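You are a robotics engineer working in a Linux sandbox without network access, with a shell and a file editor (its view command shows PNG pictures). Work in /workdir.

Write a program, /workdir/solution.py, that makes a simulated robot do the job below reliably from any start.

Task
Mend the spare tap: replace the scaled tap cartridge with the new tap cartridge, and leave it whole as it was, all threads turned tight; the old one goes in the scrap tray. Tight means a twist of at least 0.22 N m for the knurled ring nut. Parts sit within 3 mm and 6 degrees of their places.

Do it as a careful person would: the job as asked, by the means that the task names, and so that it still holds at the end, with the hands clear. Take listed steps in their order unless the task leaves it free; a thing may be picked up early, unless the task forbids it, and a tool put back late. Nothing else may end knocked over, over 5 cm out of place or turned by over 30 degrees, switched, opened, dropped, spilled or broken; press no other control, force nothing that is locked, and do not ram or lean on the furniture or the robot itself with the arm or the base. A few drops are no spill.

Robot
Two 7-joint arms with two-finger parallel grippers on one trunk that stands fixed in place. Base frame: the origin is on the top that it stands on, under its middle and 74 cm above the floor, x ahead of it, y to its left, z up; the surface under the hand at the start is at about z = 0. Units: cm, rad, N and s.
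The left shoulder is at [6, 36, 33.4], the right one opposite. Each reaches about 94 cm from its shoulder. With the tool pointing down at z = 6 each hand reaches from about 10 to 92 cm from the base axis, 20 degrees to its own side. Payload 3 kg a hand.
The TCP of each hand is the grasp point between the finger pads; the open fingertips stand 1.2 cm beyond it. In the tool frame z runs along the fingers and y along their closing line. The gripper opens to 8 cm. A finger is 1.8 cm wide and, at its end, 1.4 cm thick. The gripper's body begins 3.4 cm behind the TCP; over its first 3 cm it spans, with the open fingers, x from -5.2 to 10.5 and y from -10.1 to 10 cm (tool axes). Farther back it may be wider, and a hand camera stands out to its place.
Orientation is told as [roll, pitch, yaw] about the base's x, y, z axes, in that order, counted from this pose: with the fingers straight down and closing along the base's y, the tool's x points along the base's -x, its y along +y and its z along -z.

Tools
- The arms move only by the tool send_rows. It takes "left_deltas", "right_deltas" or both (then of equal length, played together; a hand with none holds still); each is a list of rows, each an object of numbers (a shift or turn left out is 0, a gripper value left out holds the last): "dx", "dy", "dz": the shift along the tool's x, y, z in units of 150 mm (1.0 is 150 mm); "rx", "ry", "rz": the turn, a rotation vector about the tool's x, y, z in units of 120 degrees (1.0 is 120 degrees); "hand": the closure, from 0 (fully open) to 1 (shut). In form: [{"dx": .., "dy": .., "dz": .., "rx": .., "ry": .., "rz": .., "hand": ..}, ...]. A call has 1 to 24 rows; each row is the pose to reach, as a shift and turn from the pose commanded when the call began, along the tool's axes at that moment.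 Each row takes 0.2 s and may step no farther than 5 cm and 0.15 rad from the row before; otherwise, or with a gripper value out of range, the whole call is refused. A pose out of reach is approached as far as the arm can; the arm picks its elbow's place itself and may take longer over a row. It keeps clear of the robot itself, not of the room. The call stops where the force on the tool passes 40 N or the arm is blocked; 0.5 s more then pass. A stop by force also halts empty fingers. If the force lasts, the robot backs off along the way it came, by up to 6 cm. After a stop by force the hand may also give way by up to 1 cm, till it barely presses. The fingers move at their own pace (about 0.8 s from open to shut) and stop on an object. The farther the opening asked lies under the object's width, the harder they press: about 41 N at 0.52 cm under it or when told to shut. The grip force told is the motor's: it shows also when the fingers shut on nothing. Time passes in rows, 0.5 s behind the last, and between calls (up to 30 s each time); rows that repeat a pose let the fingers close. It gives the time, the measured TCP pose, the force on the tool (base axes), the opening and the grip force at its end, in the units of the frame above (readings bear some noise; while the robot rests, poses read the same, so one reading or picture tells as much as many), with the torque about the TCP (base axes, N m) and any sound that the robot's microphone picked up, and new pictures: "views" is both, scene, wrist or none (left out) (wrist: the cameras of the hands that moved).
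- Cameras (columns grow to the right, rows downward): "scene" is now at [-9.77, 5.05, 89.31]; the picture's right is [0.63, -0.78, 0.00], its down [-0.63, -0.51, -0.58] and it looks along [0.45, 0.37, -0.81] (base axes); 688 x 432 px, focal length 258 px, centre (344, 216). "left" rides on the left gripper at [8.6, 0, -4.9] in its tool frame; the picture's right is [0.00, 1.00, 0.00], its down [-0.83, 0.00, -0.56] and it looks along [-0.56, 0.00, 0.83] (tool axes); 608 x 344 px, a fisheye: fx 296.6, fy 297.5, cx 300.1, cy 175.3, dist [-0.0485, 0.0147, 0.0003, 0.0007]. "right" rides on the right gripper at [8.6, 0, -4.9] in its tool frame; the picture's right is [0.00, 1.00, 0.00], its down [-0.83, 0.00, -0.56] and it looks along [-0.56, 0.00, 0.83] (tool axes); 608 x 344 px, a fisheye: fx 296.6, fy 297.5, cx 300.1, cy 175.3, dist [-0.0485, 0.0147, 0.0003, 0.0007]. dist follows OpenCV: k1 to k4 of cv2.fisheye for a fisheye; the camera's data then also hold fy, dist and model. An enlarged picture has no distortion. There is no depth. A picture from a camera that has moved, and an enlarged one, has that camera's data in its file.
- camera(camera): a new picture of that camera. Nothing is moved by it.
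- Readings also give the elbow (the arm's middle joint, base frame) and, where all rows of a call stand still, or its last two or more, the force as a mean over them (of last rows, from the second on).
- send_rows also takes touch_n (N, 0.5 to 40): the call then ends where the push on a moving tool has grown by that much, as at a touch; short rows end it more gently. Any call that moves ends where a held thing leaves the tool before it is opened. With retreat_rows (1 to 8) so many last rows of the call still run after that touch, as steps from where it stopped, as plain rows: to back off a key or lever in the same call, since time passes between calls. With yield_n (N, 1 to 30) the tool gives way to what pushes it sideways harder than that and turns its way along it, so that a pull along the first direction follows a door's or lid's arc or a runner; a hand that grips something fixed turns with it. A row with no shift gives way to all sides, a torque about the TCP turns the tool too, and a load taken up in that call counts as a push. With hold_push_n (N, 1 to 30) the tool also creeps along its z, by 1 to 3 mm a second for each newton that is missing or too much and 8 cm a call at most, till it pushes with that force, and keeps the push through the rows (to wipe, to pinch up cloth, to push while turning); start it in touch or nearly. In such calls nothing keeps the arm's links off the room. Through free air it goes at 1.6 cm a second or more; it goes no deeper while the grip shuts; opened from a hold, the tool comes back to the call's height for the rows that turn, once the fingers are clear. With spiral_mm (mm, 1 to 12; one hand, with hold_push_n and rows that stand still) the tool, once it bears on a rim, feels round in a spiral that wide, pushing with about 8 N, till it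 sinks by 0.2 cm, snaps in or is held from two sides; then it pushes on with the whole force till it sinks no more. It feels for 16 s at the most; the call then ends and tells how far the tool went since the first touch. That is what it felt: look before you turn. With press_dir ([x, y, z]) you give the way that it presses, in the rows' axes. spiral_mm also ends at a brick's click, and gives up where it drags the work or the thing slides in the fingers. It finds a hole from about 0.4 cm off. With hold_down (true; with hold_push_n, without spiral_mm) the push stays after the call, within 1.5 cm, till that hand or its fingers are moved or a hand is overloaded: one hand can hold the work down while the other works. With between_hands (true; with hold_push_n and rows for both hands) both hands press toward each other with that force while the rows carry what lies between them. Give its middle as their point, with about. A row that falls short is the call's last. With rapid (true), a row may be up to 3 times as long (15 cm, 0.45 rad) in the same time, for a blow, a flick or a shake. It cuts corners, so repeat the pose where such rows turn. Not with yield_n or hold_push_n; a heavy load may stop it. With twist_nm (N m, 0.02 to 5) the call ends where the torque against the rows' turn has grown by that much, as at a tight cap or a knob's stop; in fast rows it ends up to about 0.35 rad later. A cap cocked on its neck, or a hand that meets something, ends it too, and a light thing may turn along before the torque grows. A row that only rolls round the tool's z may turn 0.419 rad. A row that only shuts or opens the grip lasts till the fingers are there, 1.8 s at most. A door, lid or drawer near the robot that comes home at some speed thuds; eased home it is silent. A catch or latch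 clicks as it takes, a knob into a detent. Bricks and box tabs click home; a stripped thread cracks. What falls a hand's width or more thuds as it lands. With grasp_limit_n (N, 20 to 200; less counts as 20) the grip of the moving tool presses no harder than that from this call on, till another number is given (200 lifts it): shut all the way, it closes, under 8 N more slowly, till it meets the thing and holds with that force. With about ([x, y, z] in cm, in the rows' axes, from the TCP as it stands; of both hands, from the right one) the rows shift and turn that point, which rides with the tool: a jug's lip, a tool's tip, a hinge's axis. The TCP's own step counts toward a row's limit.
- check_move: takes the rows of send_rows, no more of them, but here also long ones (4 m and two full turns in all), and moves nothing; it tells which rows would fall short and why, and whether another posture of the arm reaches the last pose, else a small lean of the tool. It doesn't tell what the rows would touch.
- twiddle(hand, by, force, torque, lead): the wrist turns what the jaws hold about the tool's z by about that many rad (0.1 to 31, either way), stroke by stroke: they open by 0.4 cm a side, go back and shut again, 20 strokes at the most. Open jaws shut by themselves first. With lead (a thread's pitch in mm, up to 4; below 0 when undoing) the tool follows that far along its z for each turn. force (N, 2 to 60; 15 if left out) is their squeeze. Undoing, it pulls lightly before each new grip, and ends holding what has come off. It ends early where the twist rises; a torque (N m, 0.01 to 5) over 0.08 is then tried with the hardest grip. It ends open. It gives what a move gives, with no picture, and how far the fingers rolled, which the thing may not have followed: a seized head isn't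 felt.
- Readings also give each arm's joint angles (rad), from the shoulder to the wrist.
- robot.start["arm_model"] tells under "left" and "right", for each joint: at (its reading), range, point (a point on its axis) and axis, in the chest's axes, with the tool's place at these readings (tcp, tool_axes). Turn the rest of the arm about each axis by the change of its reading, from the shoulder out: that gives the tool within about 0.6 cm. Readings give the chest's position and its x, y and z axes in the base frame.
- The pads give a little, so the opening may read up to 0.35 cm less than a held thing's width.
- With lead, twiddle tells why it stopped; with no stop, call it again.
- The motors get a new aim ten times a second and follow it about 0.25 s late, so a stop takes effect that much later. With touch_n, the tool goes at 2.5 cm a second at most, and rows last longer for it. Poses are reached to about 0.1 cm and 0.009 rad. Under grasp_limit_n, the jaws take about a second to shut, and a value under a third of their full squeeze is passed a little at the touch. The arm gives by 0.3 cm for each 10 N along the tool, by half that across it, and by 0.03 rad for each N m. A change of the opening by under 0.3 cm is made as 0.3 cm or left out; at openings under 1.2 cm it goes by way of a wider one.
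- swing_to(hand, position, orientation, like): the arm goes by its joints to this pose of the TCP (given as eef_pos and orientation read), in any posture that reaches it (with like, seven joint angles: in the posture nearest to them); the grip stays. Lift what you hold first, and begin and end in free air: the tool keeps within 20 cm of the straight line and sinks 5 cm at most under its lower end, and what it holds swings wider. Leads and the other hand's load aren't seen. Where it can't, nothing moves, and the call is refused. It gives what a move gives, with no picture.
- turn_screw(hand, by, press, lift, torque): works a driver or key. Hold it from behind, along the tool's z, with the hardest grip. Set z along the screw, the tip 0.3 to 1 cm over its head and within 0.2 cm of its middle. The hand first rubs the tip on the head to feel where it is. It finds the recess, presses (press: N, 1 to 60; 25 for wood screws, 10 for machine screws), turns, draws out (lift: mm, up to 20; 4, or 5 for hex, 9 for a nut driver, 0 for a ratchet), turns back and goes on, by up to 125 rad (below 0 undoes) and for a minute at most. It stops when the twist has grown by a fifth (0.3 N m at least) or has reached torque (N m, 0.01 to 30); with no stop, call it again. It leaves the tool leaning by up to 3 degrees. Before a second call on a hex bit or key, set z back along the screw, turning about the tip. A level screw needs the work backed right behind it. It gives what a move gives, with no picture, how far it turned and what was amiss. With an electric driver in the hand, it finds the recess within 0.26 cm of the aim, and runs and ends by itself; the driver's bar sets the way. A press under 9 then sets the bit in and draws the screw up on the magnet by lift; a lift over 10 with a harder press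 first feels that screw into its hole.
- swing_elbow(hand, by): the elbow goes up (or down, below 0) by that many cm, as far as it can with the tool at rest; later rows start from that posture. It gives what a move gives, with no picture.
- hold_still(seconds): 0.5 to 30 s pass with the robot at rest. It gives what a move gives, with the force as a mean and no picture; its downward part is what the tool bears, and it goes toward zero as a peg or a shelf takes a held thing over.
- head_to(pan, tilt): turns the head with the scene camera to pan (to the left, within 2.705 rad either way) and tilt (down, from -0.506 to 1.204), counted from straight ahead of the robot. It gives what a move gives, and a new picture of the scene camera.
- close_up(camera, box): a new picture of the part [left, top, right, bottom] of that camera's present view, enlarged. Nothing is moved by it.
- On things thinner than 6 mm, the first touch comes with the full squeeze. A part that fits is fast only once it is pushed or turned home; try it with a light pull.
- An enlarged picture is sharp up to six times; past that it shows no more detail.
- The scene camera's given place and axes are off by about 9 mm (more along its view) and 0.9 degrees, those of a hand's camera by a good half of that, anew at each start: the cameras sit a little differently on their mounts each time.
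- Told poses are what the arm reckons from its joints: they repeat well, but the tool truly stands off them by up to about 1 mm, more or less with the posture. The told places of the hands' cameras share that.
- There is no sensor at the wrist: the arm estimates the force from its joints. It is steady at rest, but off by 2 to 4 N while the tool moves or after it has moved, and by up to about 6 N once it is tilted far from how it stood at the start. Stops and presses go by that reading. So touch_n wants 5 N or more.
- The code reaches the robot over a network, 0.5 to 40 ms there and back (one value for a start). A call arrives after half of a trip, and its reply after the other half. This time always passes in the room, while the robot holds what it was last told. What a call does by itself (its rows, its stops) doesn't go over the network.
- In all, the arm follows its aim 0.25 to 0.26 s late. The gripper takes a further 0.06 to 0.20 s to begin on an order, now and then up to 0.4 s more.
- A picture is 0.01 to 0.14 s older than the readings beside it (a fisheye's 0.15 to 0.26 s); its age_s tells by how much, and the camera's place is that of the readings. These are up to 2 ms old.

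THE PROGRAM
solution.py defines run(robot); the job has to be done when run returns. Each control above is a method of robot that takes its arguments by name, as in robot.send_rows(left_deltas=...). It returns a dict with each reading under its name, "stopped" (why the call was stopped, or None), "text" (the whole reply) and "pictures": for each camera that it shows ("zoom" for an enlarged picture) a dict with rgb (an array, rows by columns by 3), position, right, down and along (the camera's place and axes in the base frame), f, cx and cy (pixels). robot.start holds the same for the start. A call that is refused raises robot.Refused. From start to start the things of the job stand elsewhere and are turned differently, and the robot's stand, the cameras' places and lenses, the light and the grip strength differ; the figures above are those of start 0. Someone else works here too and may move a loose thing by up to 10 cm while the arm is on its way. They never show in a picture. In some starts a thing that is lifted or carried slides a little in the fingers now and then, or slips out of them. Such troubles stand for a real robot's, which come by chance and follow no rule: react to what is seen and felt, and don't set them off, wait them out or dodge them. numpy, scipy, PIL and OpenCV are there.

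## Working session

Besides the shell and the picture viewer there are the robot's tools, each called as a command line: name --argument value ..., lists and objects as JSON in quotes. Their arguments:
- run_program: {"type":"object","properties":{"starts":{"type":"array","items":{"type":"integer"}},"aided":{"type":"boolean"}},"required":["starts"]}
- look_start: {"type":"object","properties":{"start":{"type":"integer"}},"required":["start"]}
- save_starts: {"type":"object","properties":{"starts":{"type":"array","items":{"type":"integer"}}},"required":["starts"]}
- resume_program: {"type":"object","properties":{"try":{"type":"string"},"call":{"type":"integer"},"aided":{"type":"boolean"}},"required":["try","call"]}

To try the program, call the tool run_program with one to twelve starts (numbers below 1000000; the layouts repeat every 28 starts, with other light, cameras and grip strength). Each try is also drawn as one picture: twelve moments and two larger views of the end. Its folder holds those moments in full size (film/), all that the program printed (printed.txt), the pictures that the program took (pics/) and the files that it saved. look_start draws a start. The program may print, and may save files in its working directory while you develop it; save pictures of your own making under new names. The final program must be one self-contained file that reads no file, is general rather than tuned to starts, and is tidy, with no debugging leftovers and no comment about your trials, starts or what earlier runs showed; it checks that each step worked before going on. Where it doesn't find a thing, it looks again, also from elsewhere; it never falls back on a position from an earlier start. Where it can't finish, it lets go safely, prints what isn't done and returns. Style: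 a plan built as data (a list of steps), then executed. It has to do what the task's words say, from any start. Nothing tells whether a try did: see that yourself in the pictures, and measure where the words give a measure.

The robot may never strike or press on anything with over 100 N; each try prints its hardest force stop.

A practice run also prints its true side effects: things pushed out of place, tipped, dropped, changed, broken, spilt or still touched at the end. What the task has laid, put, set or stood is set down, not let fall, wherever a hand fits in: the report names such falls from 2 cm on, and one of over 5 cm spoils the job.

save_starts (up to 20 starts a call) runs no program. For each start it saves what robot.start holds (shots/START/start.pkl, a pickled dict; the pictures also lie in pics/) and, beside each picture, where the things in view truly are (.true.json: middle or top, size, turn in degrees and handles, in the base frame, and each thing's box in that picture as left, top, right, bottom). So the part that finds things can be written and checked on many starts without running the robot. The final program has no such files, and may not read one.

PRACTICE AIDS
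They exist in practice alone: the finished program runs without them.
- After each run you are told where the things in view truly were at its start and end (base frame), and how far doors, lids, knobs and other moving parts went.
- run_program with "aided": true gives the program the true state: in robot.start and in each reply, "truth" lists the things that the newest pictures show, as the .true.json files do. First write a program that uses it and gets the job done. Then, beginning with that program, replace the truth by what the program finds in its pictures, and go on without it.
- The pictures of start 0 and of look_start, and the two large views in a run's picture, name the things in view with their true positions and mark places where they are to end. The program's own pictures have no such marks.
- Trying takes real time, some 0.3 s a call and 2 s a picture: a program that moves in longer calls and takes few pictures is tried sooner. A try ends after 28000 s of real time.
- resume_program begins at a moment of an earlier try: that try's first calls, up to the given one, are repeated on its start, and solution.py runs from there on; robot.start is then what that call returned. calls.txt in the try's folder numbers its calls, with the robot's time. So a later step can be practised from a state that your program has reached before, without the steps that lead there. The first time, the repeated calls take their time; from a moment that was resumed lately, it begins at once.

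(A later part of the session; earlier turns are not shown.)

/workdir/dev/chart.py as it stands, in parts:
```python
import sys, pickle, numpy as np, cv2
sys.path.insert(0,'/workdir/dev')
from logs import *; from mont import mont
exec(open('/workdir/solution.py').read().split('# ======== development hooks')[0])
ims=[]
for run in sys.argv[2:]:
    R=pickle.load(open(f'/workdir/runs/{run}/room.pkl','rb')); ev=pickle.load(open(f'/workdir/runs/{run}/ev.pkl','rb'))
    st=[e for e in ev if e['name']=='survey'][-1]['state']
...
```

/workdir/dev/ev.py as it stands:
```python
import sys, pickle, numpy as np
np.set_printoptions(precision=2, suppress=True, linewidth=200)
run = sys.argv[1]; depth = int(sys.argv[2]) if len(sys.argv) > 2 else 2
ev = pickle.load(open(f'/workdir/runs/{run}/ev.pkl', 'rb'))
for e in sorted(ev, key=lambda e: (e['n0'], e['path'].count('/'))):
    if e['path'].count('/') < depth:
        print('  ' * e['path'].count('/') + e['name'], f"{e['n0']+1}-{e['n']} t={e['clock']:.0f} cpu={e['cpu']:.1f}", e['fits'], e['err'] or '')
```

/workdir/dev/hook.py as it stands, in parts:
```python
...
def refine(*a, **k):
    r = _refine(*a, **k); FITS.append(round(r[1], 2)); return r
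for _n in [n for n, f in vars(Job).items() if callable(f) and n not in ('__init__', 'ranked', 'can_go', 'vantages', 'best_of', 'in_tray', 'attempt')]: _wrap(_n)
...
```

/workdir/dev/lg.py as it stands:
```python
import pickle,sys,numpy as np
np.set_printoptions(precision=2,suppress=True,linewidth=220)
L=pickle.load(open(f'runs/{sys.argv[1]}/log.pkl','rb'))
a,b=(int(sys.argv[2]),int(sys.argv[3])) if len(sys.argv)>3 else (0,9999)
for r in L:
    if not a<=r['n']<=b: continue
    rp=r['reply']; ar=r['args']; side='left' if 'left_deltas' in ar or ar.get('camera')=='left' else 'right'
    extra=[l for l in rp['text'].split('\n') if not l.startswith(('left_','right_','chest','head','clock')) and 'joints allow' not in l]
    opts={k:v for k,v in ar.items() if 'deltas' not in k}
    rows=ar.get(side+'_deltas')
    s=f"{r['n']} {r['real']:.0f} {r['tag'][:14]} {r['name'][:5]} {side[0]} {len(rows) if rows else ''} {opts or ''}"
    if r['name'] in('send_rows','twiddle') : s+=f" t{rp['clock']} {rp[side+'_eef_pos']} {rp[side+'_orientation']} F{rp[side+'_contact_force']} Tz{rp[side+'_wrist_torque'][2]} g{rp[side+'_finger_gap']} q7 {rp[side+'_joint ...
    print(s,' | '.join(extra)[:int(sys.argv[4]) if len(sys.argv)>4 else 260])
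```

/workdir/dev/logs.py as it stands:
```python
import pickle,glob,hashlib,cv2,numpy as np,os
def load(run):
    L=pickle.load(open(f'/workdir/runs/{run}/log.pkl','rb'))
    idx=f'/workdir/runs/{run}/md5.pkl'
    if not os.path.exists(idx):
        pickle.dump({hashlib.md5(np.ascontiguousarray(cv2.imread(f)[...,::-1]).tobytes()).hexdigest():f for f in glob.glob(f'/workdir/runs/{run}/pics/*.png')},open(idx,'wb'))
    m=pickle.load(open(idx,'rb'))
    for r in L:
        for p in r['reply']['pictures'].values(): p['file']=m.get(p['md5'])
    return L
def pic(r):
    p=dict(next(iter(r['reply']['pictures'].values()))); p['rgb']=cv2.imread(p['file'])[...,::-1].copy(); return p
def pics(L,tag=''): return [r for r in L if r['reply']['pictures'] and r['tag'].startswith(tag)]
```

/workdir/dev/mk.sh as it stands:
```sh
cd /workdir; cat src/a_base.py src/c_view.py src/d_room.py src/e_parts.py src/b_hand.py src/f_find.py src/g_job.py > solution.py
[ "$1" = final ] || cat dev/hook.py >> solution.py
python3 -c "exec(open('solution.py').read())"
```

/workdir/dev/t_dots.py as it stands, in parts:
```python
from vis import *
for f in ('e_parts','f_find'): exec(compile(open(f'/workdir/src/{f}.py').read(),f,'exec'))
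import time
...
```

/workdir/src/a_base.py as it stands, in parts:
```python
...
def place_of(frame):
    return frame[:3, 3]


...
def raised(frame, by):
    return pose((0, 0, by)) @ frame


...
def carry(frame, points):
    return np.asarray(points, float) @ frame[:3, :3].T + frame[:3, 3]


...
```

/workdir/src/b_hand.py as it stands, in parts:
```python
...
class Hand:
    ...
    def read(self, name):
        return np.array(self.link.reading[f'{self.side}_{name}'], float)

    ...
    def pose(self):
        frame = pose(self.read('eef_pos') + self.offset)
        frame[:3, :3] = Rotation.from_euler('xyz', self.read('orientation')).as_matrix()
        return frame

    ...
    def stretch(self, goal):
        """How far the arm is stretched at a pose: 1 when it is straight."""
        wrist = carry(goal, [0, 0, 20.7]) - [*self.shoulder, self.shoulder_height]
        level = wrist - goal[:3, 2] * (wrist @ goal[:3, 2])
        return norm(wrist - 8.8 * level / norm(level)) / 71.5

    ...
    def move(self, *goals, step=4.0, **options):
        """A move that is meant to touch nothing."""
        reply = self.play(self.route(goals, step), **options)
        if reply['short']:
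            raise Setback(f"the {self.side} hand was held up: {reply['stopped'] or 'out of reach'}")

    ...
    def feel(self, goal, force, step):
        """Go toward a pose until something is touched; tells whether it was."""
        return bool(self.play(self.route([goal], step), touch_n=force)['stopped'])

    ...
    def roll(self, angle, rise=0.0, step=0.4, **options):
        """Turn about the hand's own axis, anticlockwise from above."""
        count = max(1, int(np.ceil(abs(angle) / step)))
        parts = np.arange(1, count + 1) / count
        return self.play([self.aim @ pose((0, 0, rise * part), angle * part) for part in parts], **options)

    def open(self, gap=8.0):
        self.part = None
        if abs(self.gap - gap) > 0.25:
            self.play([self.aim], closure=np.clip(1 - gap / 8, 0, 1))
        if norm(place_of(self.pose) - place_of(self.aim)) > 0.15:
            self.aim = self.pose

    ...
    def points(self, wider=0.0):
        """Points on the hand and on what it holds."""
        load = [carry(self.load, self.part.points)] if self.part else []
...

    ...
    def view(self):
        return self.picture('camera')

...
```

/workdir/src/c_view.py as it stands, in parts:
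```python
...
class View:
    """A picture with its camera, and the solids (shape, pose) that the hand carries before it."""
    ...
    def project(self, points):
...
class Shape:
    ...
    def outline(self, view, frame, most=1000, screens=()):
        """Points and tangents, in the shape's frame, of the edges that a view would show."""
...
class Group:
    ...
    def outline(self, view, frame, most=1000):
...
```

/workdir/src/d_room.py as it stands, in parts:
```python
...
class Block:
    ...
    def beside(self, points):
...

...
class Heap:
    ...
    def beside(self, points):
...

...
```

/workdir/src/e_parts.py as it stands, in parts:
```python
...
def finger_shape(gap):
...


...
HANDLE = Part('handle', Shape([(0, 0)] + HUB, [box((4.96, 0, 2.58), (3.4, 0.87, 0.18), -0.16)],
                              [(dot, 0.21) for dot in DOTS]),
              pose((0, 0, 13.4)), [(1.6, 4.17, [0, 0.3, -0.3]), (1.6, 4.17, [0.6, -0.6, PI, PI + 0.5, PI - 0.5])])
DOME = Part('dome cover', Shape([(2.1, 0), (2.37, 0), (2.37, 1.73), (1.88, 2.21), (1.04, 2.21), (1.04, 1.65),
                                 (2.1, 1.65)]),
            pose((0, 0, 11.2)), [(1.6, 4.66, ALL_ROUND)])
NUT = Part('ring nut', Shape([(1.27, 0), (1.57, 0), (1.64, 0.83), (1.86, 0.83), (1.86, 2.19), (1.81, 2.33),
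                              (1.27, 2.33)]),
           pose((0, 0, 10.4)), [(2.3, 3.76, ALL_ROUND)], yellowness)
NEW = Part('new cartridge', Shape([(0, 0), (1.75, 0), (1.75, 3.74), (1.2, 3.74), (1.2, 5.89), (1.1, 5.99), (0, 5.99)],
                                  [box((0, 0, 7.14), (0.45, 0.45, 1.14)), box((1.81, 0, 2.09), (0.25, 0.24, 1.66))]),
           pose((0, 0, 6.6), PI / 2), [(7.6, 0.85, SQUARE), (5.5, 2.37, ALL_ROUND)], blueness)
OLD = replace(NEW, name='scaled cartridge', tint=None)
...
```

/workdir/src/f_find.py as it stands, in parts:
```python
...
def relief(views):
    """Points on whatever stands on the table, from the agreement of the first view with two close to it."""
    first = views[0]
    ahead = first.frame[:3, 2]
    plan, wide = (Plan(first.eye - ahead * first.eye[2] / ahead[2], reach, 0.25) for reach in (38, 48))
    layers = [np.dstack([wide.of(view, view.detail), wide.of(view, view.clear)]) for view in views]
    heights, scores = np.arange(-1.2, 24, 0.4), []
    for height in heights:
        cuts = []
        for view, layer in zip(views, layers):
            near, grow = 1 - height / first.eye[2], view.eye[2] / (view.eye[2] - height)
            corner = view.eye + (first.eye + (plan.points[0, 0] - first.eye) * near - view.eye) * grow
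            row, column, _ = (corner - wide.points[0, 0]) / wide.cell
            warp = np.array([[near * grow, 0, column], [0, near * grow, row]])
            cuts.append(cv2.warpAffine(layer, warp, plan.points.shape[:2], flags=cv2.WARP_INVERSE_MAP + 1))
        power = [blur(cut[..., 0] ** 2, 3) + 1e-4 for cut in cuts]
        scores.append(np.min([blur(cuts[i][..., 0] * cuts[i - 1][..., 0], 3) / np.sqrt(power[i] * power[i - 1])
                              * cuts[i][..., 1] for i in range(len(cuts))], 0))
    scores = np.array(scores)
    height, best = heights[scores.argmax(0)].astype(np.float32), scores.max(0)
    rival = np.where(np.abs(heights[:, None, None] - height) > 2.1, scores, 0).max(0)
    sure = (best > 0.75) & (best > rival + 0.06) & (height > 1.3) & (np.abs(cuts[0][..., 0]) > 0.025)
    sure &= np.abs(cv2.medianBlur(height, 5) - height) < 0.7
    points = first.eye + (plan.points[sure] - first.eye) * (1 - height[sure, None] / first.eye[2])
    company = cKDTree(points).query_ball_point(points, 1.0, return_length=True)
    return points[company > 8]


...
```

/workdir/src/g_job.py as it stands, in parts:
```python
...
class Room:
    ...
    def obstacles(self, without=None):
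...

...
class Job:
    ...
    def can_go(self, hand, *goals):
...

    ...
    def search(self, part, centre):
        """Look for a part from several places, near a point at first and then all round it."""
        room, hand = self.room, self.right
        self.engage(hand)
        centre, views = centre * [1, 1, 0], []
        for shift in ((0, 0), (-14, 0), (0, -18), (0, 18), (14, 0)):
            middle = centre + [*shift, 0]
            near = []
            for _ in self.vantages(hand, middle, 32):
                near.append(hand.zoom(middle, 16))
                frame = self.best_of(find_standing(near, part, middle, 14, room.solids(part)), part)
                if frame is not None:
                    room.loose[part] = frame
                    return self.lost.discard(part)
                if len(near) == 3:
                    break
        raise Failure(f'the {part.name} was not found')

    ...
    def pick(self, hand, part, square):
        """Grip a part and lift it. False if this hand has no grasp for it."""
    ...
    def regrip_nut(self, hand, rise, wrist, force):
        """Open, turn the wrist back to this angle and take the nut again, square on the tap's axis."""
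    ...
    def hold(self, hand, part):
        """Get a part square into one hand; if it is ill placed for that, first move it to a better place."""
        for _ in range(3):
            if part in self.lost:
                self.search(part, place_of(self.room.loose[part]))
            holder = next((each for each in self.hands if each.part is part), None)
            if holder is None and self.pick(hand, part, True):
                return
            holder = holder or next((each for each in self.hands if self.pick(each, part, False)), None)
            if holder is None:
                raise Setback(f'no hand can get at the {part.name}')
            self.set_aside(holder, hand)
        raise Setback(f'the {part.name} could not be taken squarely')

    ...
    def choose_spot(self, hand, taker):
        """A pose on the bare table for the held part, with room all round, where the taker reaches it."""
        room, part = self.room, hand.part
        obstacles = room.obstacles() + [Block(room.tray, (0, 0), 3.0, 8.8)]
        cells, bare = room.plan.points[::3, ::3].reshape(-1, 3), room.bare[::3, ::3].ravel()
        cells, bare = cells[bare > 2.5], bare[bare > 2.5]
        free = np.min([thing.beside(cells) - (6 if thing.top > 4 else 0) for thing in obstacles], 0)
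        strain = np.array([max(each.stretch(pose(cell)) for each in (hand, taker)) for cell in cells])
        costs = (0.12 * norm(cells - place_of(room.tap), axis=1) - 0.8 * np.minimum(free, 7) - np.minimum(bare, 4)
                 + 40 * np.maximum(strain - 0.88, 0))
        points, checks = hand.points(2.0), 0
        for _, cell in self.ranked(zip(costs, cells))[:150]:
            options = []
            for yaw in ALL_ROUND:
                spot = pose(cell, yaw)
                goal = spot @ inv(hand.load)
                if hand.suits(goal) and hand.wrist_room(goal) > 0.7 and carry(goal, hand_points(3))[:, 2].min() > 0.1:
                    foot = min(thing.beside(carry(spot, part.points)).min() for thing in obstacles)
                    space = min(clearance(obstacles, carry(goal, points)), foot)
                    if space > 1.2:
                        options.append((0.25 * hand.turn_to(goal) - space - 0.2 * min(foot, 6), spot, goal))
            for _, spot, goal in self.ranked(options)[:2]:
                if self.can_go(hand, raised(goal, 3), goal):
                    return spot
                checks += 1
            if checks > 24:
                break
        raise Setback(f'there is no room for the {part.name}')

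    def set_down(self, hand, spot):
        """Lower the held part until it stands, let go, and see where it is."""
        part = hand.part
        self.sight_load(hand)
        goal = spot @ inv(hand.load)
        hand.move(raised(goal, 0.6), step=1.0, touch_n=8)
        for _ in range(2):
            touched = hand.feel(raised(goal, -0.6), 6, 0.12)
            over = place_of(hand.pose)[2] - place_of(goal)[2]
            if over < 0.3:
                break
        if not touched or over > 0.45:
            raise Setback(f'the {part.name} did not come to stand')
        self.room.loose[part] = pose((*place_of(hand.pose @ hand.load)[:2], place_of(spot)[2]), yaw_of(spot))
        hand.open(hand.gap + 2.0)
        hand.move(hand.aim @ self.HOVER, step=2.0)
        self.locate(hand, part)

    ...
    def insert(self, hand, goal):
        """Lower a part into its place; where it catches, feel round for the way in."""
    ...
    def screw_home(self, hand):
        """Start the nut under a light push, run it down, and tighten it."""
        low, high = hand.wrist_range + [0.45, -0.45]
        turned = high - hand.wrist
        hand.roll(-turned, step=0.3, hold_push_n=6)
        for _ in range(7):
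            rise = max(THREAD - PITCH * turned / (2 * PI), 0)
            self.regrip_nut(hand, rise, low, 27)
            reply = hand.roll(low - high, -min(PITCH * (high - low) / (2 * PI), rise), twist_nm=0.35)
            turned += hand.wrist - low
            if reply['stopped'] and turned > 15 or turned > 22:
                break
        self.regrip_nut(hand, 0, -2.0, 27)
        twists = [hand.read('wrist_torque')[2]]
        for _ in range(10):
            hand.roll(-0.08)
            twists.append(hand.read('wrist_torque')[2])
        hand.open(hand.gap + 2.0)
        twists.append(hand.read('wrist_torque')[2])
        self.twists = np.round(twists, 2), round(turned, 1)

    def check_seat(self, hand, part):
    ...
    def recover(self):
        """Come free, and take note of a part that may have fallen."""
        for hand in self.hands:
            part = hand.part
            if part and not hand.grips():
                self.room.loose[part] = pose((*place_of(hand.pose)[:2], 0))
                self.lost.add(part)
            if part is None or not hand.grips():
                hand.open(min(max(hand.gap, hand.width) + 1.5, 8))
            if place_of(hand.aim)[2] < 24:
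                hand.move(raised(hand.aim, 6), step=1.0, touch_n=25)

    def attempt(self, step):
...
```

View /workdir/pics/ch.png

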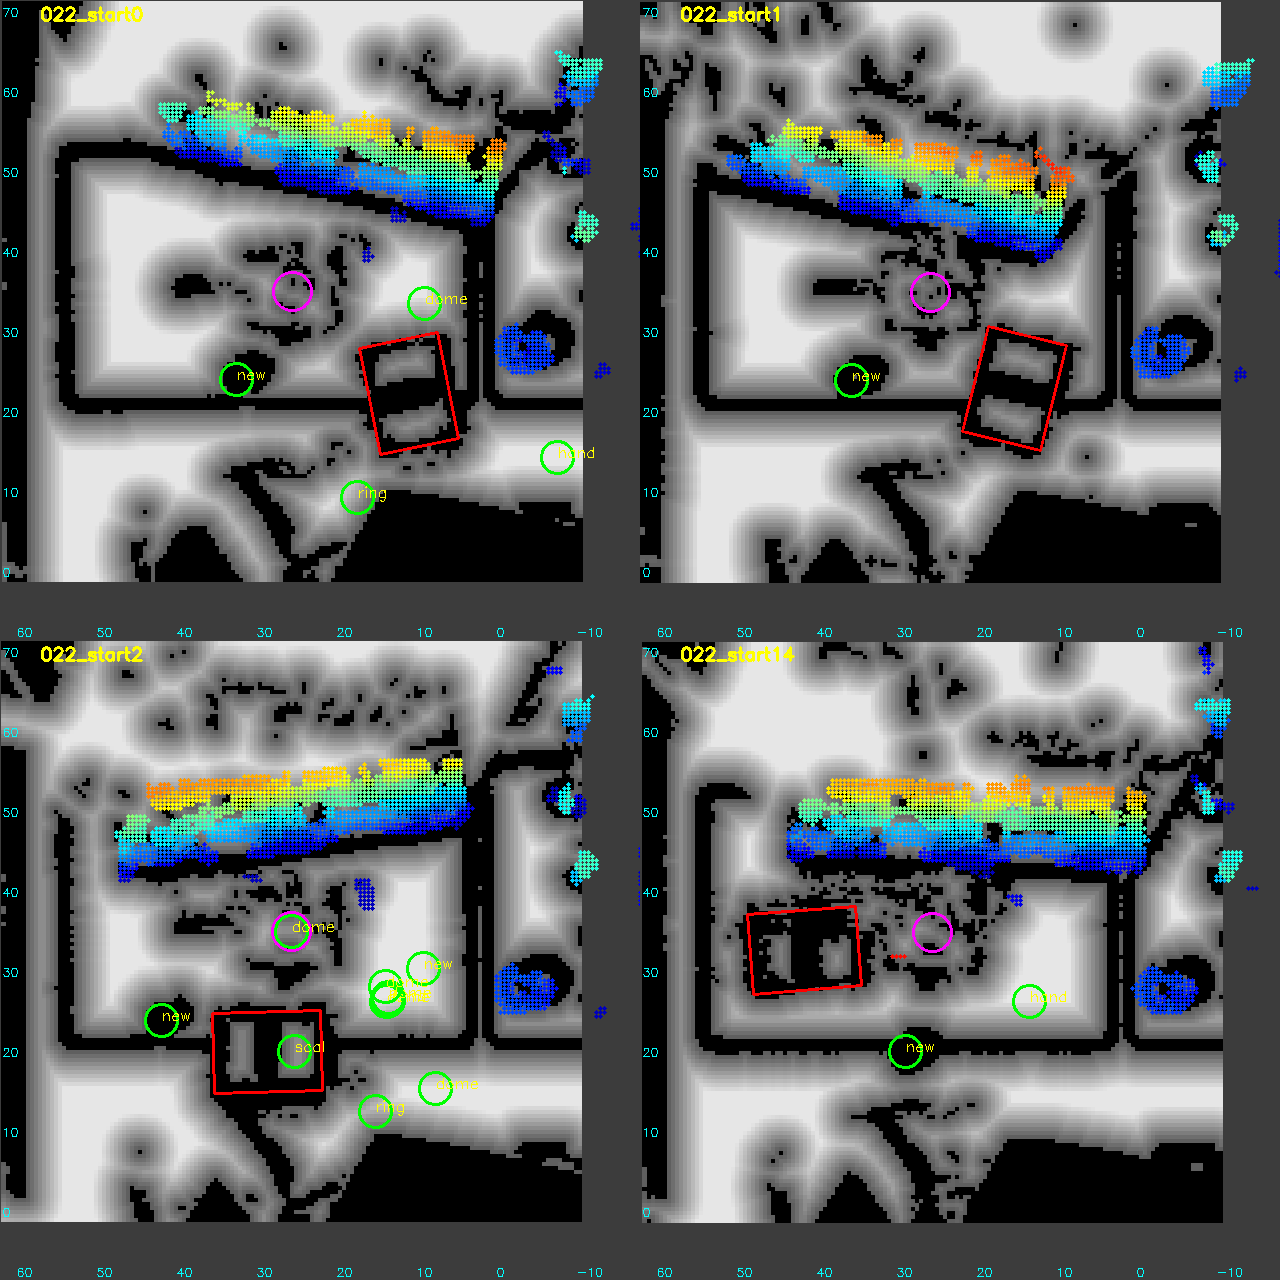

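```bash
cd /workdir && python3 dev/ev.py 022_start2 2 | cut -c1-150 | sed -n '1,60p'; python3 dev/ev.py 022_start14 3 | cut -c1-150 | tail -12
```

```text
survey 1-47 t=41 cpu=12.0 [np.float64(0.1)] 
  overview 4-12 t=11 cpu=0.1 [] 
  overview 13-21 t=17 cpu=0.1 [] 
  find_tap 22-23 t=17 cpu=0.8 [] 
  calibrate_on_dots 24-38 t=33 cpu=1.1 [np.float64(0.29)] 
  overview 39-47 t=41 cpu=0.1 [np.float64(0.29)] 
take_off:handle 48-70 t=82 cpu=0.9 [np.float64(0.43)] 
  hold:right:handle 48-58 t=68 cpu=0.4 [np.float64(0.22)] 
  set_aside:right:right 59-70 t=82 cpu=0.6 [np.float64(0.43)] 
take_off:dome cover 71-93 t=109 cpu=0.9 [np.float64(0.56)] 
  hold:right:dome cover 71-81 t=97 cpu=0.3 [np.float64(0.34)] 
  set_aside:right:right 82-93 t=109 cpu=0.6 [np.float64(0.56)] 
take_off:ring nut 94-143 t=186 cpu=0.9 [np.float64(0.03)] 
  hold:right:ring nut 94-128 t=170 cpu=0.4 [np.float64(0.35)] 
  set_aside:right:right 129-143 t=186 cpu=0.5 [np.float64(0.03)] 
scrap:scaled cartridge 144-166 t=215 cpu=1.6 [np.float64(0.08)] 
  hold:right:scaled cartridge 144-153 t=201 cpu=0.2 [np.float64(0.31)] 
  sight_load:right 154-155 t=202 cpu=0.1 [np.float64(0.43)] 
  reach_tray:right 156-159 t=207 cpu=0.5 [np.float64(0.43)] 
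  set_down:right 160-166 t=215 cpu=0.7 [np.float64(0.08)] 
mount:new cartridge 167-222 t=290 cpu=3.3 [np.float64(0.46)] 
  hold:right:new cartridge 167-209 t=274 cpu=2.9 [np.float64(0.08)] 
  sight_load:right 210-211 t=275 cpu=0.1 [np.float64(0.52)] 
  travel:right 212-212 t=278 cpu=0.0 [np.float64(0.52)] 
  sight_load:right 213-214 t=280 cpu=0.1 [np.float64(0.54)] 
  sight_tap:right 215-215 t=280 cpu=0.1 [np.float64(0.3)] 
  insert:right 218-218 t=286 cpu=0.0 [np.float64(0.3)] 
  check_seat:right:new cartridge 221-222 t=290 cpu=0.1 [np.float64(0.46)] 
mount:ring nut 223-281 t=371 cpu=0.7 [np.float64(0.5)] 
  hold:right:ring nut 223-232 t=301 cpu=0.2 [np.float64(0.07)] 
  sight_load:right 233-234 t=302 cpu=0.1 [np.float64(0.44)] 
  travel:right 235-235 t=306 cpu=0.1 [np.float64(0.44)] 
  sight_load:right 236-237 t=307 cpu=0.1 [np.float64(0.43)] 
  sight_tap:right 238-238 t=307 cpu=0.1 [np.float64(0.34)] 
  insert:right 241-241 t=314 cpu=0.0 [np.float64(0.34)] 
  screw_home:right 242-277 t=367 cpu=0.1 [np.float64(0.34)] 
  check_seat:right:ring nut 280-281 t=371 cpu=0.1 [np.float64(0.5)] 
mount:dome cover 282-294 t=388 cpu=0.2 [np.float64(0.48)] Setback('the dome cover left the fingers')
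  hold:right:dome cover 282-291 t=383 cpu=0.1 [np.float64(0.53)] 
  sight_load:right 292-293 t=384 cpu=0.1 [np.float64(0.48)] 
  travel:right 294-294 t=388 cpu=0.1 [np.float64(0.48)] Setback('the dome cover left the fingers')
recover 295-297 t=393 cpu=0.0 [np.float64(0.48)] 
mount:dome cover 298-322 t=424 cpu=1.5 [np.float64(0.19)] Setback('the fingers missed the dome cover')
  hold:right:dome cover 298-322 t=424 cpu=1.5 [np.float64(0.19)] Setback('the fingers missed the dome cover')
recover 323-325 t=428 cpu=0.0 [np.float64(0.19)] 
mount:dome cover 326-361 t=456 cpu=2.0 [np.float64(0.17)] Setback('the dome cover does not stay in one place')
  hold:right:dome cover 326-361 t=456 cpu=2.0 [np.float64(0.17)] Setback('the dome cover does not stay in one place')
recover 362-364 t=461 cpu=0.0 [np.float64(0.17)] 
mount:dome cover 365-397 t=500 cpu=2.0 [np.float64(0.17)] Setback('the dome cover does not stay in one place')
  hold:right:dome cover 365-397 t=500 cpu=2.0 [np.float64(0.17)] Setback('the dome cover does not stay in one place')
recover 83-83 t=102 cpu=0.0 [np.float64(0.07)] 
take_off:dome cover 84-85 t=103 cpu=0.9 [np.float64(0.08)] Setback('the dome cover does not sit in the fingers as it should')
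  set_aside:right:right 84-85 t=103 cpu=0.9 [np.float64(0.08)] Setback('the dome cover does not sit in the fingers as it should')
    sight_load:right 84-85 t=103 cpu=0.9 [np.float64(0.08)] Setback('the dome cover does not sit in the fingers as it should')
recover 86-86 t=107 cpu=0.0 [np.float64(0.08)] 
take_off:dome cover 87-88 t=108 cpu=0.9 [np.float64(0.06)] Setback('the dome cover does not sit in the fingers as it should')
  set_aside:right:right 87-88 t=108 cpu=0.9 [np.float64(0.06)] Setback('the dome cover does not sit in the fingers as it should')
    sight_load:right 87-88 t=108 cpu=0.9 [np.float64(0.06)] Setback('the dome cover does not sit in the fingers as it should')
recover 89-88 t=108 cpu=0.0 [np.float64(0.06)] 
take_off:dome cover 89-89 t=108 cpu=0.8 [np.float64(0.06)] Setback('the dome cover does not sit in the fingers as it should')
  set_aside:right:right 89-89 t=108 cpu=0.8 [np.float64(0.06)] Setback('the dome cover does not sit in the fingers as it should')
    sight_load:right 89-89 t=108 cpu=0.8 [np.float64(0.06)] Setback('the dome cover does not sit in the fingers as it should')
```

```bash
cd /workdir && python3 dev/lg.py 022_start2 282 300 200 | cut -c1-330; python3 dev/lg.py 022_start14 70 83 200 | cut -c1-330
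cat > dev/show.py <<'E'
import sys; sys.path.insert(0,'/workdir/dev')
from logs import *
# show.py out size RUN:n,n ...
ims=[]; S=int(sys.argv[2])
for a in sys.argv[3:]:
    run,ns=a.split(':'); L=load(run)
    for n in ns.split(','):
        r=L[int(n)-1]; im=pic(r)['rgb'][...,::-1]
        im=cv2.rotate(im,cv2.ROTATE_180); k=S/max(im.shape[:2]); im=cv2.resize(im,None,fx=k,fy=k,interpolation=cv2.INTER_AREA)
        g=min(3,110/max(im.mean(),1)); im=np.clip(im*max(g,1),0,255).astype(np.uint8)
        c=np.zeros((S,S,3),np.uint8); c[:im.shape[0],:im.shape[1]]=im; cv2.putText(c,f'{run} {n} x{max(g,1):.1f}',(4,14),0,0.45,(0,255,255),1); ims.append(c)
W=max(1,min(len(ims),1300//S))
while len(ims)%W: ims.append(ims[0]*0)
cv2.imwrite(sys.argv[1],np.vstack([np.hstack(ims[i:i+W]) for i in range(0,len(ims),W)]))
E
```

```text
282 488 mount:dome cov check r 3  every row is in reach
283 490 mount:dome cov send_ r 9  t373.1 [15.9, 7.39, 9.65] [-0.004, 0.002, -2.616] F[-0.6, 0.3, -1.3] Tz0.0 g7.81 q7 -1.901 
284 491 mount:dome cov hold_ r  {'seconds': 0.5} 
285 492 mount:dome cov close r  {'camera': 'right', 'box': [213, 91, 381, 259]} 3.39 times; it has an f, cx and cy of its own
286 493 mount:dome cov send_ r 1  t375.3 [15.91, 7.41, 9.65] [-0.002, -0.002, -2.618] F[-0.9, 0.1, -1.3] Tz0.0 g6.7 q7 -1.901 
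287 495 mount:dome cov send_ r 8 {'touch_n': 9} t378.6 [15.88, 7.41, 2.63] [-0.002, -0.002, -2.618] F[0.9, 0.1, 0.5] Tz-0.08 g6.7 q7 -1.67 
288 496 mount:dome cov send_ r 1  t379.3 [15.95, 7.49, 2.62] [-0.002, -0.002, -2.62] F[0.6, 0.1, 0.2] Tz-0.08 g6.7 q7 -1.67 
289 497 mount:dome cov send_ r 4 {'touch_n': 9} t380.6 [15.98, 7.51, 1.66] [-0.002, -0.002, -2.618] F[0.1, 0.5, 0.0] Tz-0.09 g6.7 q7 -1.646 
290 499 mount:dome cov send_ r 1 {'grasp_limit_n': 200} t382.2 [15.95, 7.49, 1.65] [-0.002, -0.002, -2.618] F[0.9, 0.5, 0.0] Tz-0.09 g4.64 q7 -1.644 
291 501 mount:dome cov send_ r 2  t383.2 [15.96, 7.44, 3.61] [-0.002, -0.002, -2.618] F[-0.3, 0.0, -2.3] Tz-0.01 g4.64 q7 -1.7 
292 502 mount:dome cov hold_ r  {'seconds': 0.5} 
293 503 mount:dome cov close r  {'camera': 'right', 'box': [175, 102, 417, 344]} 2.03 times; it has an f, cx and cy of its own
294 508 mount:dome cov send_ r 11  t387.5 [35.56, 25.4, 18.64] [-0.002, 0.007, -2.838] F[0.0, -0.3, -2.0] Tz-0.11 g2.66 q7 -1.998 stopped in row 11 (right hand): the held thing left the tool; the commanded pose is now the measured one
295 509 recover send_ r 1  t389.0 [35.53, 25.4, 18.63] [-0.002, 0.007, -2.838] F[0.2, -0.2, -1.6] Tz-0.12 g6.19 q7 -1.998 
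296 511 recover send_ r 6 {'touch_n': 25} t391.9 [35.55, 25.38, 24.67] [-0.002, 0.007, -2.838] F[1.1, -1.1, -1.0] Tz-0.13 g6.19 q7 -2.033 
297 512 recover send_ l 1  t392.9 [21.91, 71.87, 46.03] [-0.002, 0.002, -0.599] F[0.8, 0.1, -2.1] Tz-0.08 g4.36 q7 -0.97 
298 513 mount:dome cov check r 1  every row is in reach
299 513 mount:dome cov send_ r 4  t394.2 [38.15, 25.44, 23.4] [-0.002, 0.299, -3.142] F[0.3, -0.1, -0.6] Tz-0.11 g6.19 q7 -1.581 
300 514 mount:dome cov hold_ r  {'seconds': 0.5} 
70 127 take_off:dome  check r 3  every row is in reach
71 129 take_off:dome  send_ r 7  t84.3 [37.37, 22.3, 19.82] [0.003, -0.492, 2.101] F[-2.1, -0.5, 1.9] Tz-0.23 g6.16 q7 -1.183 
72 130 take_off:dome  hold_ r  {'seconds': 0.5} 
73 131 take_off:dome  close r  {'camera': 'right', 'box': [227, 106, 377, 256]} 3.84 times; it has an f, cx and cy of its own
74 132 take_off:dome  send_ r 1  t86.5 [37.34, 22.26, 19.78] [0.0, -0.493, 2.095] F[-1.1, 0.0, 1.1] Tz0.02 g6.67 q7 -1.178 
75 135 take_off:dome  send_ r 7 {'touch_n': 9} t89.8 [35.7, 25.14, 13.67] [0.0, -0.501, 2.098] F[-1.4, 0.6, 2.9] Tz0.09 g6.67 q7 -1.14 
76 135 take_off:dome  send_ r 1  t90.5 [35.71, 25.04, 13.66] [-0.002, -0.5, 2.098] F[-1.7, 0.7, 2.0] Tz-0.01 g6.67 q7 -1.14 
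77 136 take_off:dome  send_ r 4 {'touch_n': 9} t91.8 [35.44, 25.44, 12.84] [-0.002, -0.5, 2.098] F[-0.6, -0.3, 1.0] Tz-0.07 g6.67 q7 -1.134 
78 139 take_off:dome  send_ r 1 {'grasp_limit_n': 200} t93.5 [35.47, 25.45, 12.87] [0.0, -0.5, 2.098] F[-2.2, 0.0, 0.8] Tz-0.13 g4.69 q7 -1.134 heard: pop
79 141 take_off:dome  send_ r 5 {'touch_n': 32} t95.0 [35.52, 25.42, 13.6] [0.0, -0.5, 2.098] F[-1.2, 1.1, 1.0] Tz0.1 g4.69 q7 -1.133 
80 143 take_off:dome  send_ r 4 {'touch_n': 20} t97.0 [35.47, 25.42, 17.42] [0.0, -0.5, 2.098] F[-0.5, -0.2, 0.7] Tz-0.14 g4.69 q7 -1.122 
81 145 take_off:dome  hold_ r  {'seconds': 0.5} 
82 147 take_off:dome  close r  {'camera': 'right', 'box': [178, 96, 426, 344]} 1.97 times; it has an f, cx and cy of its own
83 153 recover send_ r 6 {'touch_n': 25} t101.9 [35.44, 25.43, 23.43] [0.0, -0.5, 2.098] F[-1.3, 0.1, -0.1] Tz-0.15 g4.69 q7 -1.11 
```

```bash
cd /workdir && python3 dev/lg.py 022_start2 238 281 150 | cut -c1-300 | sed 's/mount:ring nut//'; python3 - <<'E'
import pickle
ev=pickle.load(open('/workdir/runs/022_start2/ev.pkl','rb'))
for e in ev:
    if e['name'].startswith('check_seat'): print(e['name'],e['notes'])
E
```

```text
238 416  close r  {'camera': 'right', 'box': [215, 123, 375, 283]} 3.50 times; it has an f, cx and cy of its own
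239 417  send_ r 2  t308.4 [35.52, 25.54, 17.62] [0.0, 0.005, -1.499] F[-0.4, 0.6, -1.2] Tz0.15 g3.74 q7 -3.255 
240 418  send_ r 1  t309.1 [35.51, 25.49, 17.63] [0.0, -0.005, -1.508] F[0.4, -0.3, -0.9] Tz0.15 g3.74 q7 -3.246 
241 423  send_ r 20 {'touch_n': 6} t313.6 [35.48, 25.46, 13.16] [0.002, -0.007, -1.508] F[-0.5, -0.8, 0.6] Tz0.04 g3.67 q7 -3.224 stopped in row 20 (right hand): the force on the tool changed by as much as was asked; the commanded pose now lies on the row's line, as far along as 
242 430  send_ r 17 {'hold_push_n': 6} t317.5 [35.52, 25.52, 13.05] [0.002, 0.0, -0.082] F[-1.1, 0.2, 4.3] Tz-0.15 g3.67 q7 1.229 
243 431  send_ r 1  t318.8 [35.52, 25.52, 13.05] [0.001, 0.0, -0.086] F[0.6, -0.5, -1.1] Tz-0.15 g5.18 q7 1.232 
244 433  send_ r 12  t321.8 [35.59, 25.4, 12.67] [0.003, -0.002, -1.923] F[0.7, -0.7, -1.2] Tz-0.18 g5.18 q7 -2.829 
245 434  send_ r 1  t322.5 [35.5, 25.5, 13.03] [-0.005, 0.0, -1.944] F[0.2, -0.3, 0.9] Tz-0.19 g5.18 q7 -2.815 
246 435  send_ r 1 {'grasp_limit_n': 27} t324.0 [35.48, 25.51, 13.02] [-0.005, 0.0, -1.944] F[0.0, 0.3, 1.6] Tz-0.19 g3.82 q7 -2.815 
247 439  send_ r 13 {'twist_nm': 0.35} t328.5 [35.48, 25.52, 12.94] [-0.002, 0.002, 0.532] F[0.3, -0.7, -1.2] Tz-0.03 g3.82 q7 0.677 stopped in row 11 (right hand): the torque grew by the amount asked; the commanded pose is now the measured one
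248 440  send_ r 1  t329.4 [35.48, 25.52, 12.93] [-0.002, 0.002, 0.532] F[0.6, -0.5, -1.5] Tz-0.06 g5.11 q7 0.677 
249 442  send_ r 10  t332.1 [35.49, 25.54, 12.94] [0.004, -0.004, -1.876] F[0.5, 1.0, -2.1] Tz0.01 g5.11 q7 -2.873 
250 443  send_ r 1  t332.8 [35.45, 25.47, 12.97] [-0.005, 0.0, -1.878] F[1.2, 0.1, -1.3] Tz-0.06 g5.11 q7 -2.873 
251 444  send_ r 1 {'grasp_limit_n': 27} t334.1 [35.44, 25.44, 12.96] [-0.005, 0.0, -1.88] F[0.2, 0.3, -1.4] Tz-0.05 g3.74 q7 -2.873 
252 448  send_ r 13 {'twist_nm': 0.35} t337.2 [35.52, 25.48, 12.83] [0.005, -0.002, -0.426] F[-2.8, 0.1, -0.5] Tz0.01 g3.74 q7 1.552 
253 449  send_ r 1  t338.2 [35.54, 25.48, 12.84] [0.005, -0.002, -0.418] F[0.0, 0.6, -1.0] Tz-0.08 g5.11 q7 1.545 
254 451  send_ r 12  t341.1 [35.41, 25.48, 12.88] [-0.005, 0.003, -1.95] F[-1.4, 0.4, -2.6] Tz-0.11 g5.11 q7 -2.801 
255 451  send_ r 1  t341.8 [35.58, 25.46, 12.81] [0.002, 0.0, -1.967] F[0.5, -0.4, -1.1] Tz-0.07 g5.11 q7 -2.786 
256 453  send_ r 1 {'grasp_limit_n': 27} t343.3 [35.45, 25.5, 12.79] [0.004, 0.0, -1.969] F[-2.4, -0.3, 0.7] Tz-0.09 g3.71 q7 -2.78 
257 459  send_ r 13 {'twist_nm': 0.35} t346.8 [35.46, 25.5, 12.7] [0.002, -0.001, -0.52] F[-3.9, 1.9, -1.2] Tz-0.08 g3.71 q7 1.641 
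258 461  send_ r 1  t348.6 [35.47, 25.5, 12.7] [0.002, 0.0, -0.529] F[-0.5, -0.2, -1.6] Tz-0.12 g5.22 q7 1.649 
259 464  send_ r 13  t351.7 [35.57, 25.43, 12.69] [0.005, -0.004, -1.941] F[-0.1, 0.5, -1.4] Tz-0.15 g5.22 q7 -2.805 
260 465  send_ r 1  t352.4 [35.51, 25.5, 12.68] [-0.002, 0.007, -1.948] F[0.0, -1.1, -0.6] Tz-0.09 g5.22 q7 -2.798 
261 466  send_ r 1 {'grasp_limit_n': 27} t353.7 [35.47, 25.52, 12.68] [-0.002, 0.007, -1.944] F[0.4, -0.8, 0.3] Tz-0.05 g3.78 q7 -2.8 
262 467  send_ r 13 {'twist_nm': 0.35} t355.1 [35.6, 25.52, 12.65] [0.002, -0.002, -2.944] F[1.6, 1.3, -0.4] Tz-0.08 g3.71 q7 -1.88 stopped in row 5 (right hand): the torque grew by the amount asked; the commanded pose is now the measured one
263 468  send_ r 1  t356.0 [35.57, 25.51, 12.62] [0.002, -0.002, -2.936] F[1.6, 0.7, 0.2] Tz-0.11 g5.11 q7 -1.887 
264 469  send_ r 1  t356.7 [35.54, 25.53, 12.65] [0.0, 0.0, -2.826] F[0.5, 0.3, -0.8] Tz-0.16 g5.11 q7 -1.99 
265 469  send_ r 1  t357.4 [35.48, 25.46, 12.74] [0.002, 0.0, -2.827] F[-1.2, -1.0, -1.5] Tz-0.1 g5.11 q7 -1.986 
266 471  send_ r 1 {'grasp_limit_n': 27} t359.1 [35.46, 25.5, 12.73] [0.0, -0.002, -2.829] F[-1.3, 0.0, -0.9] Tz-0.15 g3.78 q7 -1.984 
267 472  send_ r 1  t359.8 [35.46, 25.5, 12.73] [0.0, -0.002, -2.909] F[-0.6, -1.4, 0.6] Tz-0.14 g3.71 q7 -1.911 
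268 474  send_ r 1  t360.6 [35.43, 25.5, 12.73] [0.0, -0.002, -2.976] F[-0.6, -0.7, 0.6] Tz0.39 g3.74 q7 -1.85 
269 475  send_ r 1  t361.3 [35.44, 25.5, 12.72] [0.0, -0.002, -3.06] F[0.6, -0.8, -1.4] Tz0.29 g3.78 q7 -1.773 
270 476  send_ r 1  t362.0 [35.46, 25.51, 12.72] [0.0, -0.002, 3.142] F[-0.4, 1.4, -1.4] Tz0.13 g3.82 q7 -1.698 
271 477  send_ r 1  t362.7 [35.47, 25.5, 12.72] [0.0, -0.004, 3.062] F[1.4, -0.9, 0.8] Tz0.37 g3.82 q7 -1.625 
272 478  send_ r 1  t363.4 [35.44, 25.51, 12.72] [0.0, -0.004, 2.979] F[-0.8, 0.0, 1.1] Tz0.21 g3.82 q7 -1.55 
273 479  send_ r 1  t364.1 [35.53, 25.49, 12.72] [0.0, -0.004, 2.894] F[2.6, -1.9, 0.5] Tz-0.07 g3.74 q7 -1.473 
274 480  send_ r 1  t364.9 [35.49, 25.5, 12.72] [0.0, -0.004, 2.824] F[-1.6, 0.7, 0.0] Tz0.45 g3.71 q7 -1.41 
275 481  send_ r 1  t365.6 [35.46, 25.51, 12.71] [0.0, -0.003, 2.745] F[-0.2, -0.5, -0.9] Tz0.53 g3.74 q7 -1.337 
276 482  send_ r 1  t366.3 [35.48, 25.5, 12.71] [0.001, -0.005, 2.667] F[0.2, 1.0, -1.4] Tz0.32 g3.82 q7 -1.265 
277 483  send_ r 1  t367.4 [35.47, 25.5, 12.71] [0.0, -0.005, 2.653] F[1.1, -0.2, -1.0] Tz-0.01 g5.8 q7 -1.253 
278 484  send_ r 1  t368.3 [35.47, 25.49, 12.71] [0.0, -0.005, 2.653] F[0.8, 0.0, -1.0] Tz0.0 g7.81 q7 -1.253 
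279 485  send_ r 4  t369.6 [35.51, 25.47, 19.63] [0.0, -0.005, 2.653] F[-0.4, 0.1, -1.1] Tz-0.17 g7.81 q7 -1.288 
280 486  hold_ r  {'seconds': 0.5} 
281 487  close r  {'camera': 'right', 'box': [221, 101, 371, 251]} 3.85 times; it has an f, cx and cy of its own
check_seat:right:new cartridge {'twists': None, 'seat': array([ 0.  , -0.  , -0.  ,  0.01,  0.  ,  0.46])}
check_seat:right:ring nut {'twists': (array([-0.15, -0.14,  0.39,  0.29,  0.13,  0.37,  0.21, -0.07,  0.45,
        0.53,  0.32, -0.01]), np.float64(19.6)), 'seat': array([ 0.  , -0.  ,  0.01,  0.02, -0.  ,  0.5 ])}
```

```bash
cd /workdir && cat > dev/env.py <<'E'
import sys, pickle, numpy as np, cv2
sys.path.insert(0,'/workdir/dev')
from logs import *; from mont import mont
_src=''.join(open(f'/workdir/src/{f}.py').read() for f in 'a_base c_view d_room e_parts b_hand f_find g_job'.split())
exec(compile(_src,'solution','exec'))
np.set_printoptions(precision=2,suppress=True,linewidth=200)
PARTS={p.name:p for p in (HANDLE,DOME,NUT,NEW,OLD)}
def evs(run): return pickle.load(open(f'/workdir/runs/{run}/ev.pkl','rb'))
def view_of(r,state=None,load=True):
    st=(state or r['state'])['hands'][r['args']['camera']]; own=r['state']['hands'][r['args']['camera']] if r['state'] else st
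    sc=[(finger_shape(own['gap']),own['pose'])]
    if own['part'] and load: sc.append((PARTS[own['part']].shape,own['pose']@own['load']))
    return View(pic(r),st['mount'],sc,st['cast'])
def room_of(st):
    class H: shoulder=None
    hs=[H(),H()]; hs[0].shoulder=np.array([6,-36.]); hs[1].shoulder=np.array([6,36.])
    room=Room(hs); room.tap=st['tap']; room.tray=st['tray']; room.loose={PARTS[n]:f for n,f in st['loose'].items()}; room.mounted=[PARTS[n] for n in st['mounted']]
    return room
def draw(view,items,crop=None,gain=None,up=1):
    gain=gain or max(1,min(3,110/max(view.rgb.mean(),1)))
    im=np.clip(view.rgb[...,::-1]*float(gain),0,255).astype(np.uint8).copy()
    if up>1: im=cv2.resize(im,None,fx=up,fy=up,interpolation=cv2.INTER_CUBIC)
    allp=[]
    for (shape,frame),col in zip(items,[(0,255,0),(255,0,255),(0,255,255),(255,255,0)]*5):
        px=(view.project(carry(frame,shape.outline(view,frame)[0]))+0.5)*up-0.5; allp.append(px)
        for u,v in px: cv2.circle(im,(int(round(u*16)),int(round(v*16))),14,col,-1,cv2.LINE_AA,4)
    if crop and allp and len(np.concatenate(allp)):
        px=np.concatenate(allp); c=(px.min(0)+px.max(0))/2; h=(px.max(0)-px.min(0)).max()/2*1.15+10
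        im=cv2.getRectSubPix(im,(int(2*h),int(2*h)),tuple(map(float,c))); im=cv2.resize(im,(crop,crop),interpolation=cv2.INTER_AREA)
    return cv2.rotate(im,cv2.ROTATE_180)
def sheet(path,ims,S=320,labels=None):
    out=[]
    for i,im in enumerate(ims):
        k=S/max(im.shape[:2]); im=cv2.resize(im,None,fx=k,fy=k,interpolation=cv2.INTER_AREA); c=np.zeros((S,S,3),np.uint8); c[:im.shape[0],:im.shape[1]]=im[:S,:S]
        if labels: cv2.putText(c,labels[i],(3,13),0,0.42,(0,255,255),1)
        out.append(c)
    W=max(1,min(len(out),1300//S))
    while len(out)%W: out.append(out[0]*0)
    cv2.imwrite(path,np.vstack([np.hstack(out[i:i+W]) for i in range(0,len(out),W)]))
E
cat > /tmp/t1.py <<'E'
exec(open('/workdir/dev/env.py').read())
from scipy.sparse import coo_matrix
from scipy.sparse.csgraph import connected_components
for run in sys.argv[1:]:
    L=load(run); st=[e for e in evs(run) if e['name']=='survey'][-1]['state']
    vs=[view_of(r,st) for r in L if r['name']=='camera' and r['tag']=='survey/overview']
    room=room_of(st)
    print(run)
    for k in range(0,len(vs),3):
        P=relief(vs[k:k+3][::-1])
        known = np.any([(t.beside(P) < 2.0) & (P[:, 2] < t.top + 3) for t in room.obstacles()], 0); P=P[~known]
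        if not len(P): continue
        pr=cKDTree(P).query_pairs(2.0,output_type='ndarray'); n,lab=connected_components(coo_matrix((np.ones(len(pr)),pr.T),(len(P),)*2),directed=False)
        print('  ',k//3,[(int((lab==i).sum()),*map(int,P[lab==i].mean(0))) for i in range(n) if P[lab==i].mean(0)[0]<50 and -15<P[lab==i].mean(0)[1]<58])
E
python3 /tmp/t1.py 022_start0 022_start1 022_start2 022_start14
```

```text
022_start0
   0 [(27, 25, -13, 1), (385, 28, -2, 4), (19, 39, 16, 1), (19, 42, -10, 8), (150, 43, -11, 11)]
   1 [(394, 27, -3, 4), (29, 45, 12, 1)]
   2 []
022_start1
   0 [(20, 25, -13, 1), (331, 28, -2, 4), (4050, 46, 20, 8), (56, 42, -10, 8), (125, 43, -11, 11), (13, 48, 42, 2)]
   1 [(374, 27, -3, 4), (8244, 48, 22, 11), (287, 49, 44, 3)]
   2 []
022_start2
   0 [(18, 25, -13, 1), (325, 28, -2, 4), (94, 40, 16, 1), (37, 42, -10, 7), (149, 44, -11, 10)]
   1 [(408, 27, -3, 4)]
   2 [(13, 42, 30, 1)]
022_start14
   0 [(338, 28, -2, 4), (28, 39, 15, 2), (6, 41, -14, 1), (7404, 48, 12, 9), (65, 45, 41, 2), (30, 42, -10, 7), (155, 44, -11, 10)]
   1 [(415, 27, -3, 4), (13, 32, 29, 22), (8476, 49, 20, 10)]
   2 []
```

```bash
cd /workdir && python3 - <<'E'
import re
def sub(f,a,b,n=1):
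    s=open(f).read(); assert s.count(a)>=1,(f,a); open(f,'w').write(s.replace(a,b) if n==0 else s.replace(a,b,n))
sub('src/f_find.py',"""    company = cKDTree(points).query_ball_point(points, 1.0, return_length=True)
    return points[company > 8]
""","""    close, around = (cKDTree(points).query_ball_point(points, radius, return_length=True) for radius in (1, 3))
    return points[(close > 8) & (around > 4 * points[:, 2])]
""")
g='src/g_job.py'
sub(g,"""        cells, bare = cells[bare > 2.5], bare[bare > 2.5]
        free = np.min([thing.beside(cells) - (6 if thing.top > 4 else 0) for thing in obstacles], 0)
        strain = np.array([max(each.stretch(pose(cell)) for each in (hand, taker)) for cell in cells])
        costs = (0.12 * norm(cells - place_of(room.tap), axis=1) - 0.8 * np.minimum(free, 7) - np.minimum(bare, 4)
                 + 40 * np.maximum(strain - 0.88, 0))
""","""        handy = (bare > 2.2) & (cells[:, 0] > 12.5) & (cells[:, 0] < place_of(room.tap)[0] + 5)
        cells, bare = cells[handy], bare[handy]
        free = np.min([thing.beside(cells) - (5 if thing.top > 5 else 0) for thing in obstacles], 0)
        strain = np.array([max(each.stretch(pose(cell)) for each in (hand, taker)) for cell in cells])
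        costs = (0.12 * norm(cells - place_of(room.tap), axis=1) - 0.8 * np.minimum(free, 6) - np.minimum(bare, 3.5)
                 + 40 * np.maximum(strain - 0.88, 0) + 0.4 * np.maximum(16 - cells[:, 0], 0))
""")
sub(g,"if self.can_go(hand, raised(goal, 3), goal):","if self.can_go(hand, raised(goal, 3), goal, goal @ self.HOVER):")
sub(g,"""            holder = holder or next((each for each in self.hands if self.pick(each, part, False)), None)
""","""            if holder is None and part in self.room.loose:
                holder = next((each for each in self.hands if self.pick(each, part, False)), None)
""")
sub(g,"centre, views = centre * [1, 1, 0], []","centre = centre * [1, 1, 0]")
sub(g,"""        self.regrip_nut(hand, 0, -2.0, 27)
        twists = [hand.read('wrist_torque')[2]]
        for _ in range(10):
            hand.roll(-0.08)
            twists.append(hand.read('wrist_torque')[2])
        hand.open(hand.gap + 2.0)
        twists.append(hand.read('wrist_torque')[2])
        self.twists = np.round(twists, 2), round(turned, 1)
""","""        self.regrip_nut(hand, 0, -2.0, 27)
        twists = [hand.read('wrist_torque')[2]]
        for _ in range(10):
            hand.roll(-0.08)
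            twists.append(hand.read('wrist_torque')[2])
        hand.open(hand.gap + 2.0)
        twists.append(hand.read('wrist_torque')[2])
        self.twists = np.round(twists, 2), round(turned, 1)
""")
sub(g,"""        hand.open(hand.gap + 2.0)
        room.mounted.append(part)""","""        hand.open(hand.width + 2.0)
        room.mounted.append(part)""")
sub(g,"""                hand.move(raised(hand.aim, 6), step=1.0, touch_n=25)
""","""                hand.feel(raised(hand.aim, 6), 25, 1.0)
""")
sub('dev/hook.py',"FITS.append(round(r[1], 2))","FITS.append(round(float(r[1]), 2))")
E
sh dev/mk.sh
```

```text
(no output)
```

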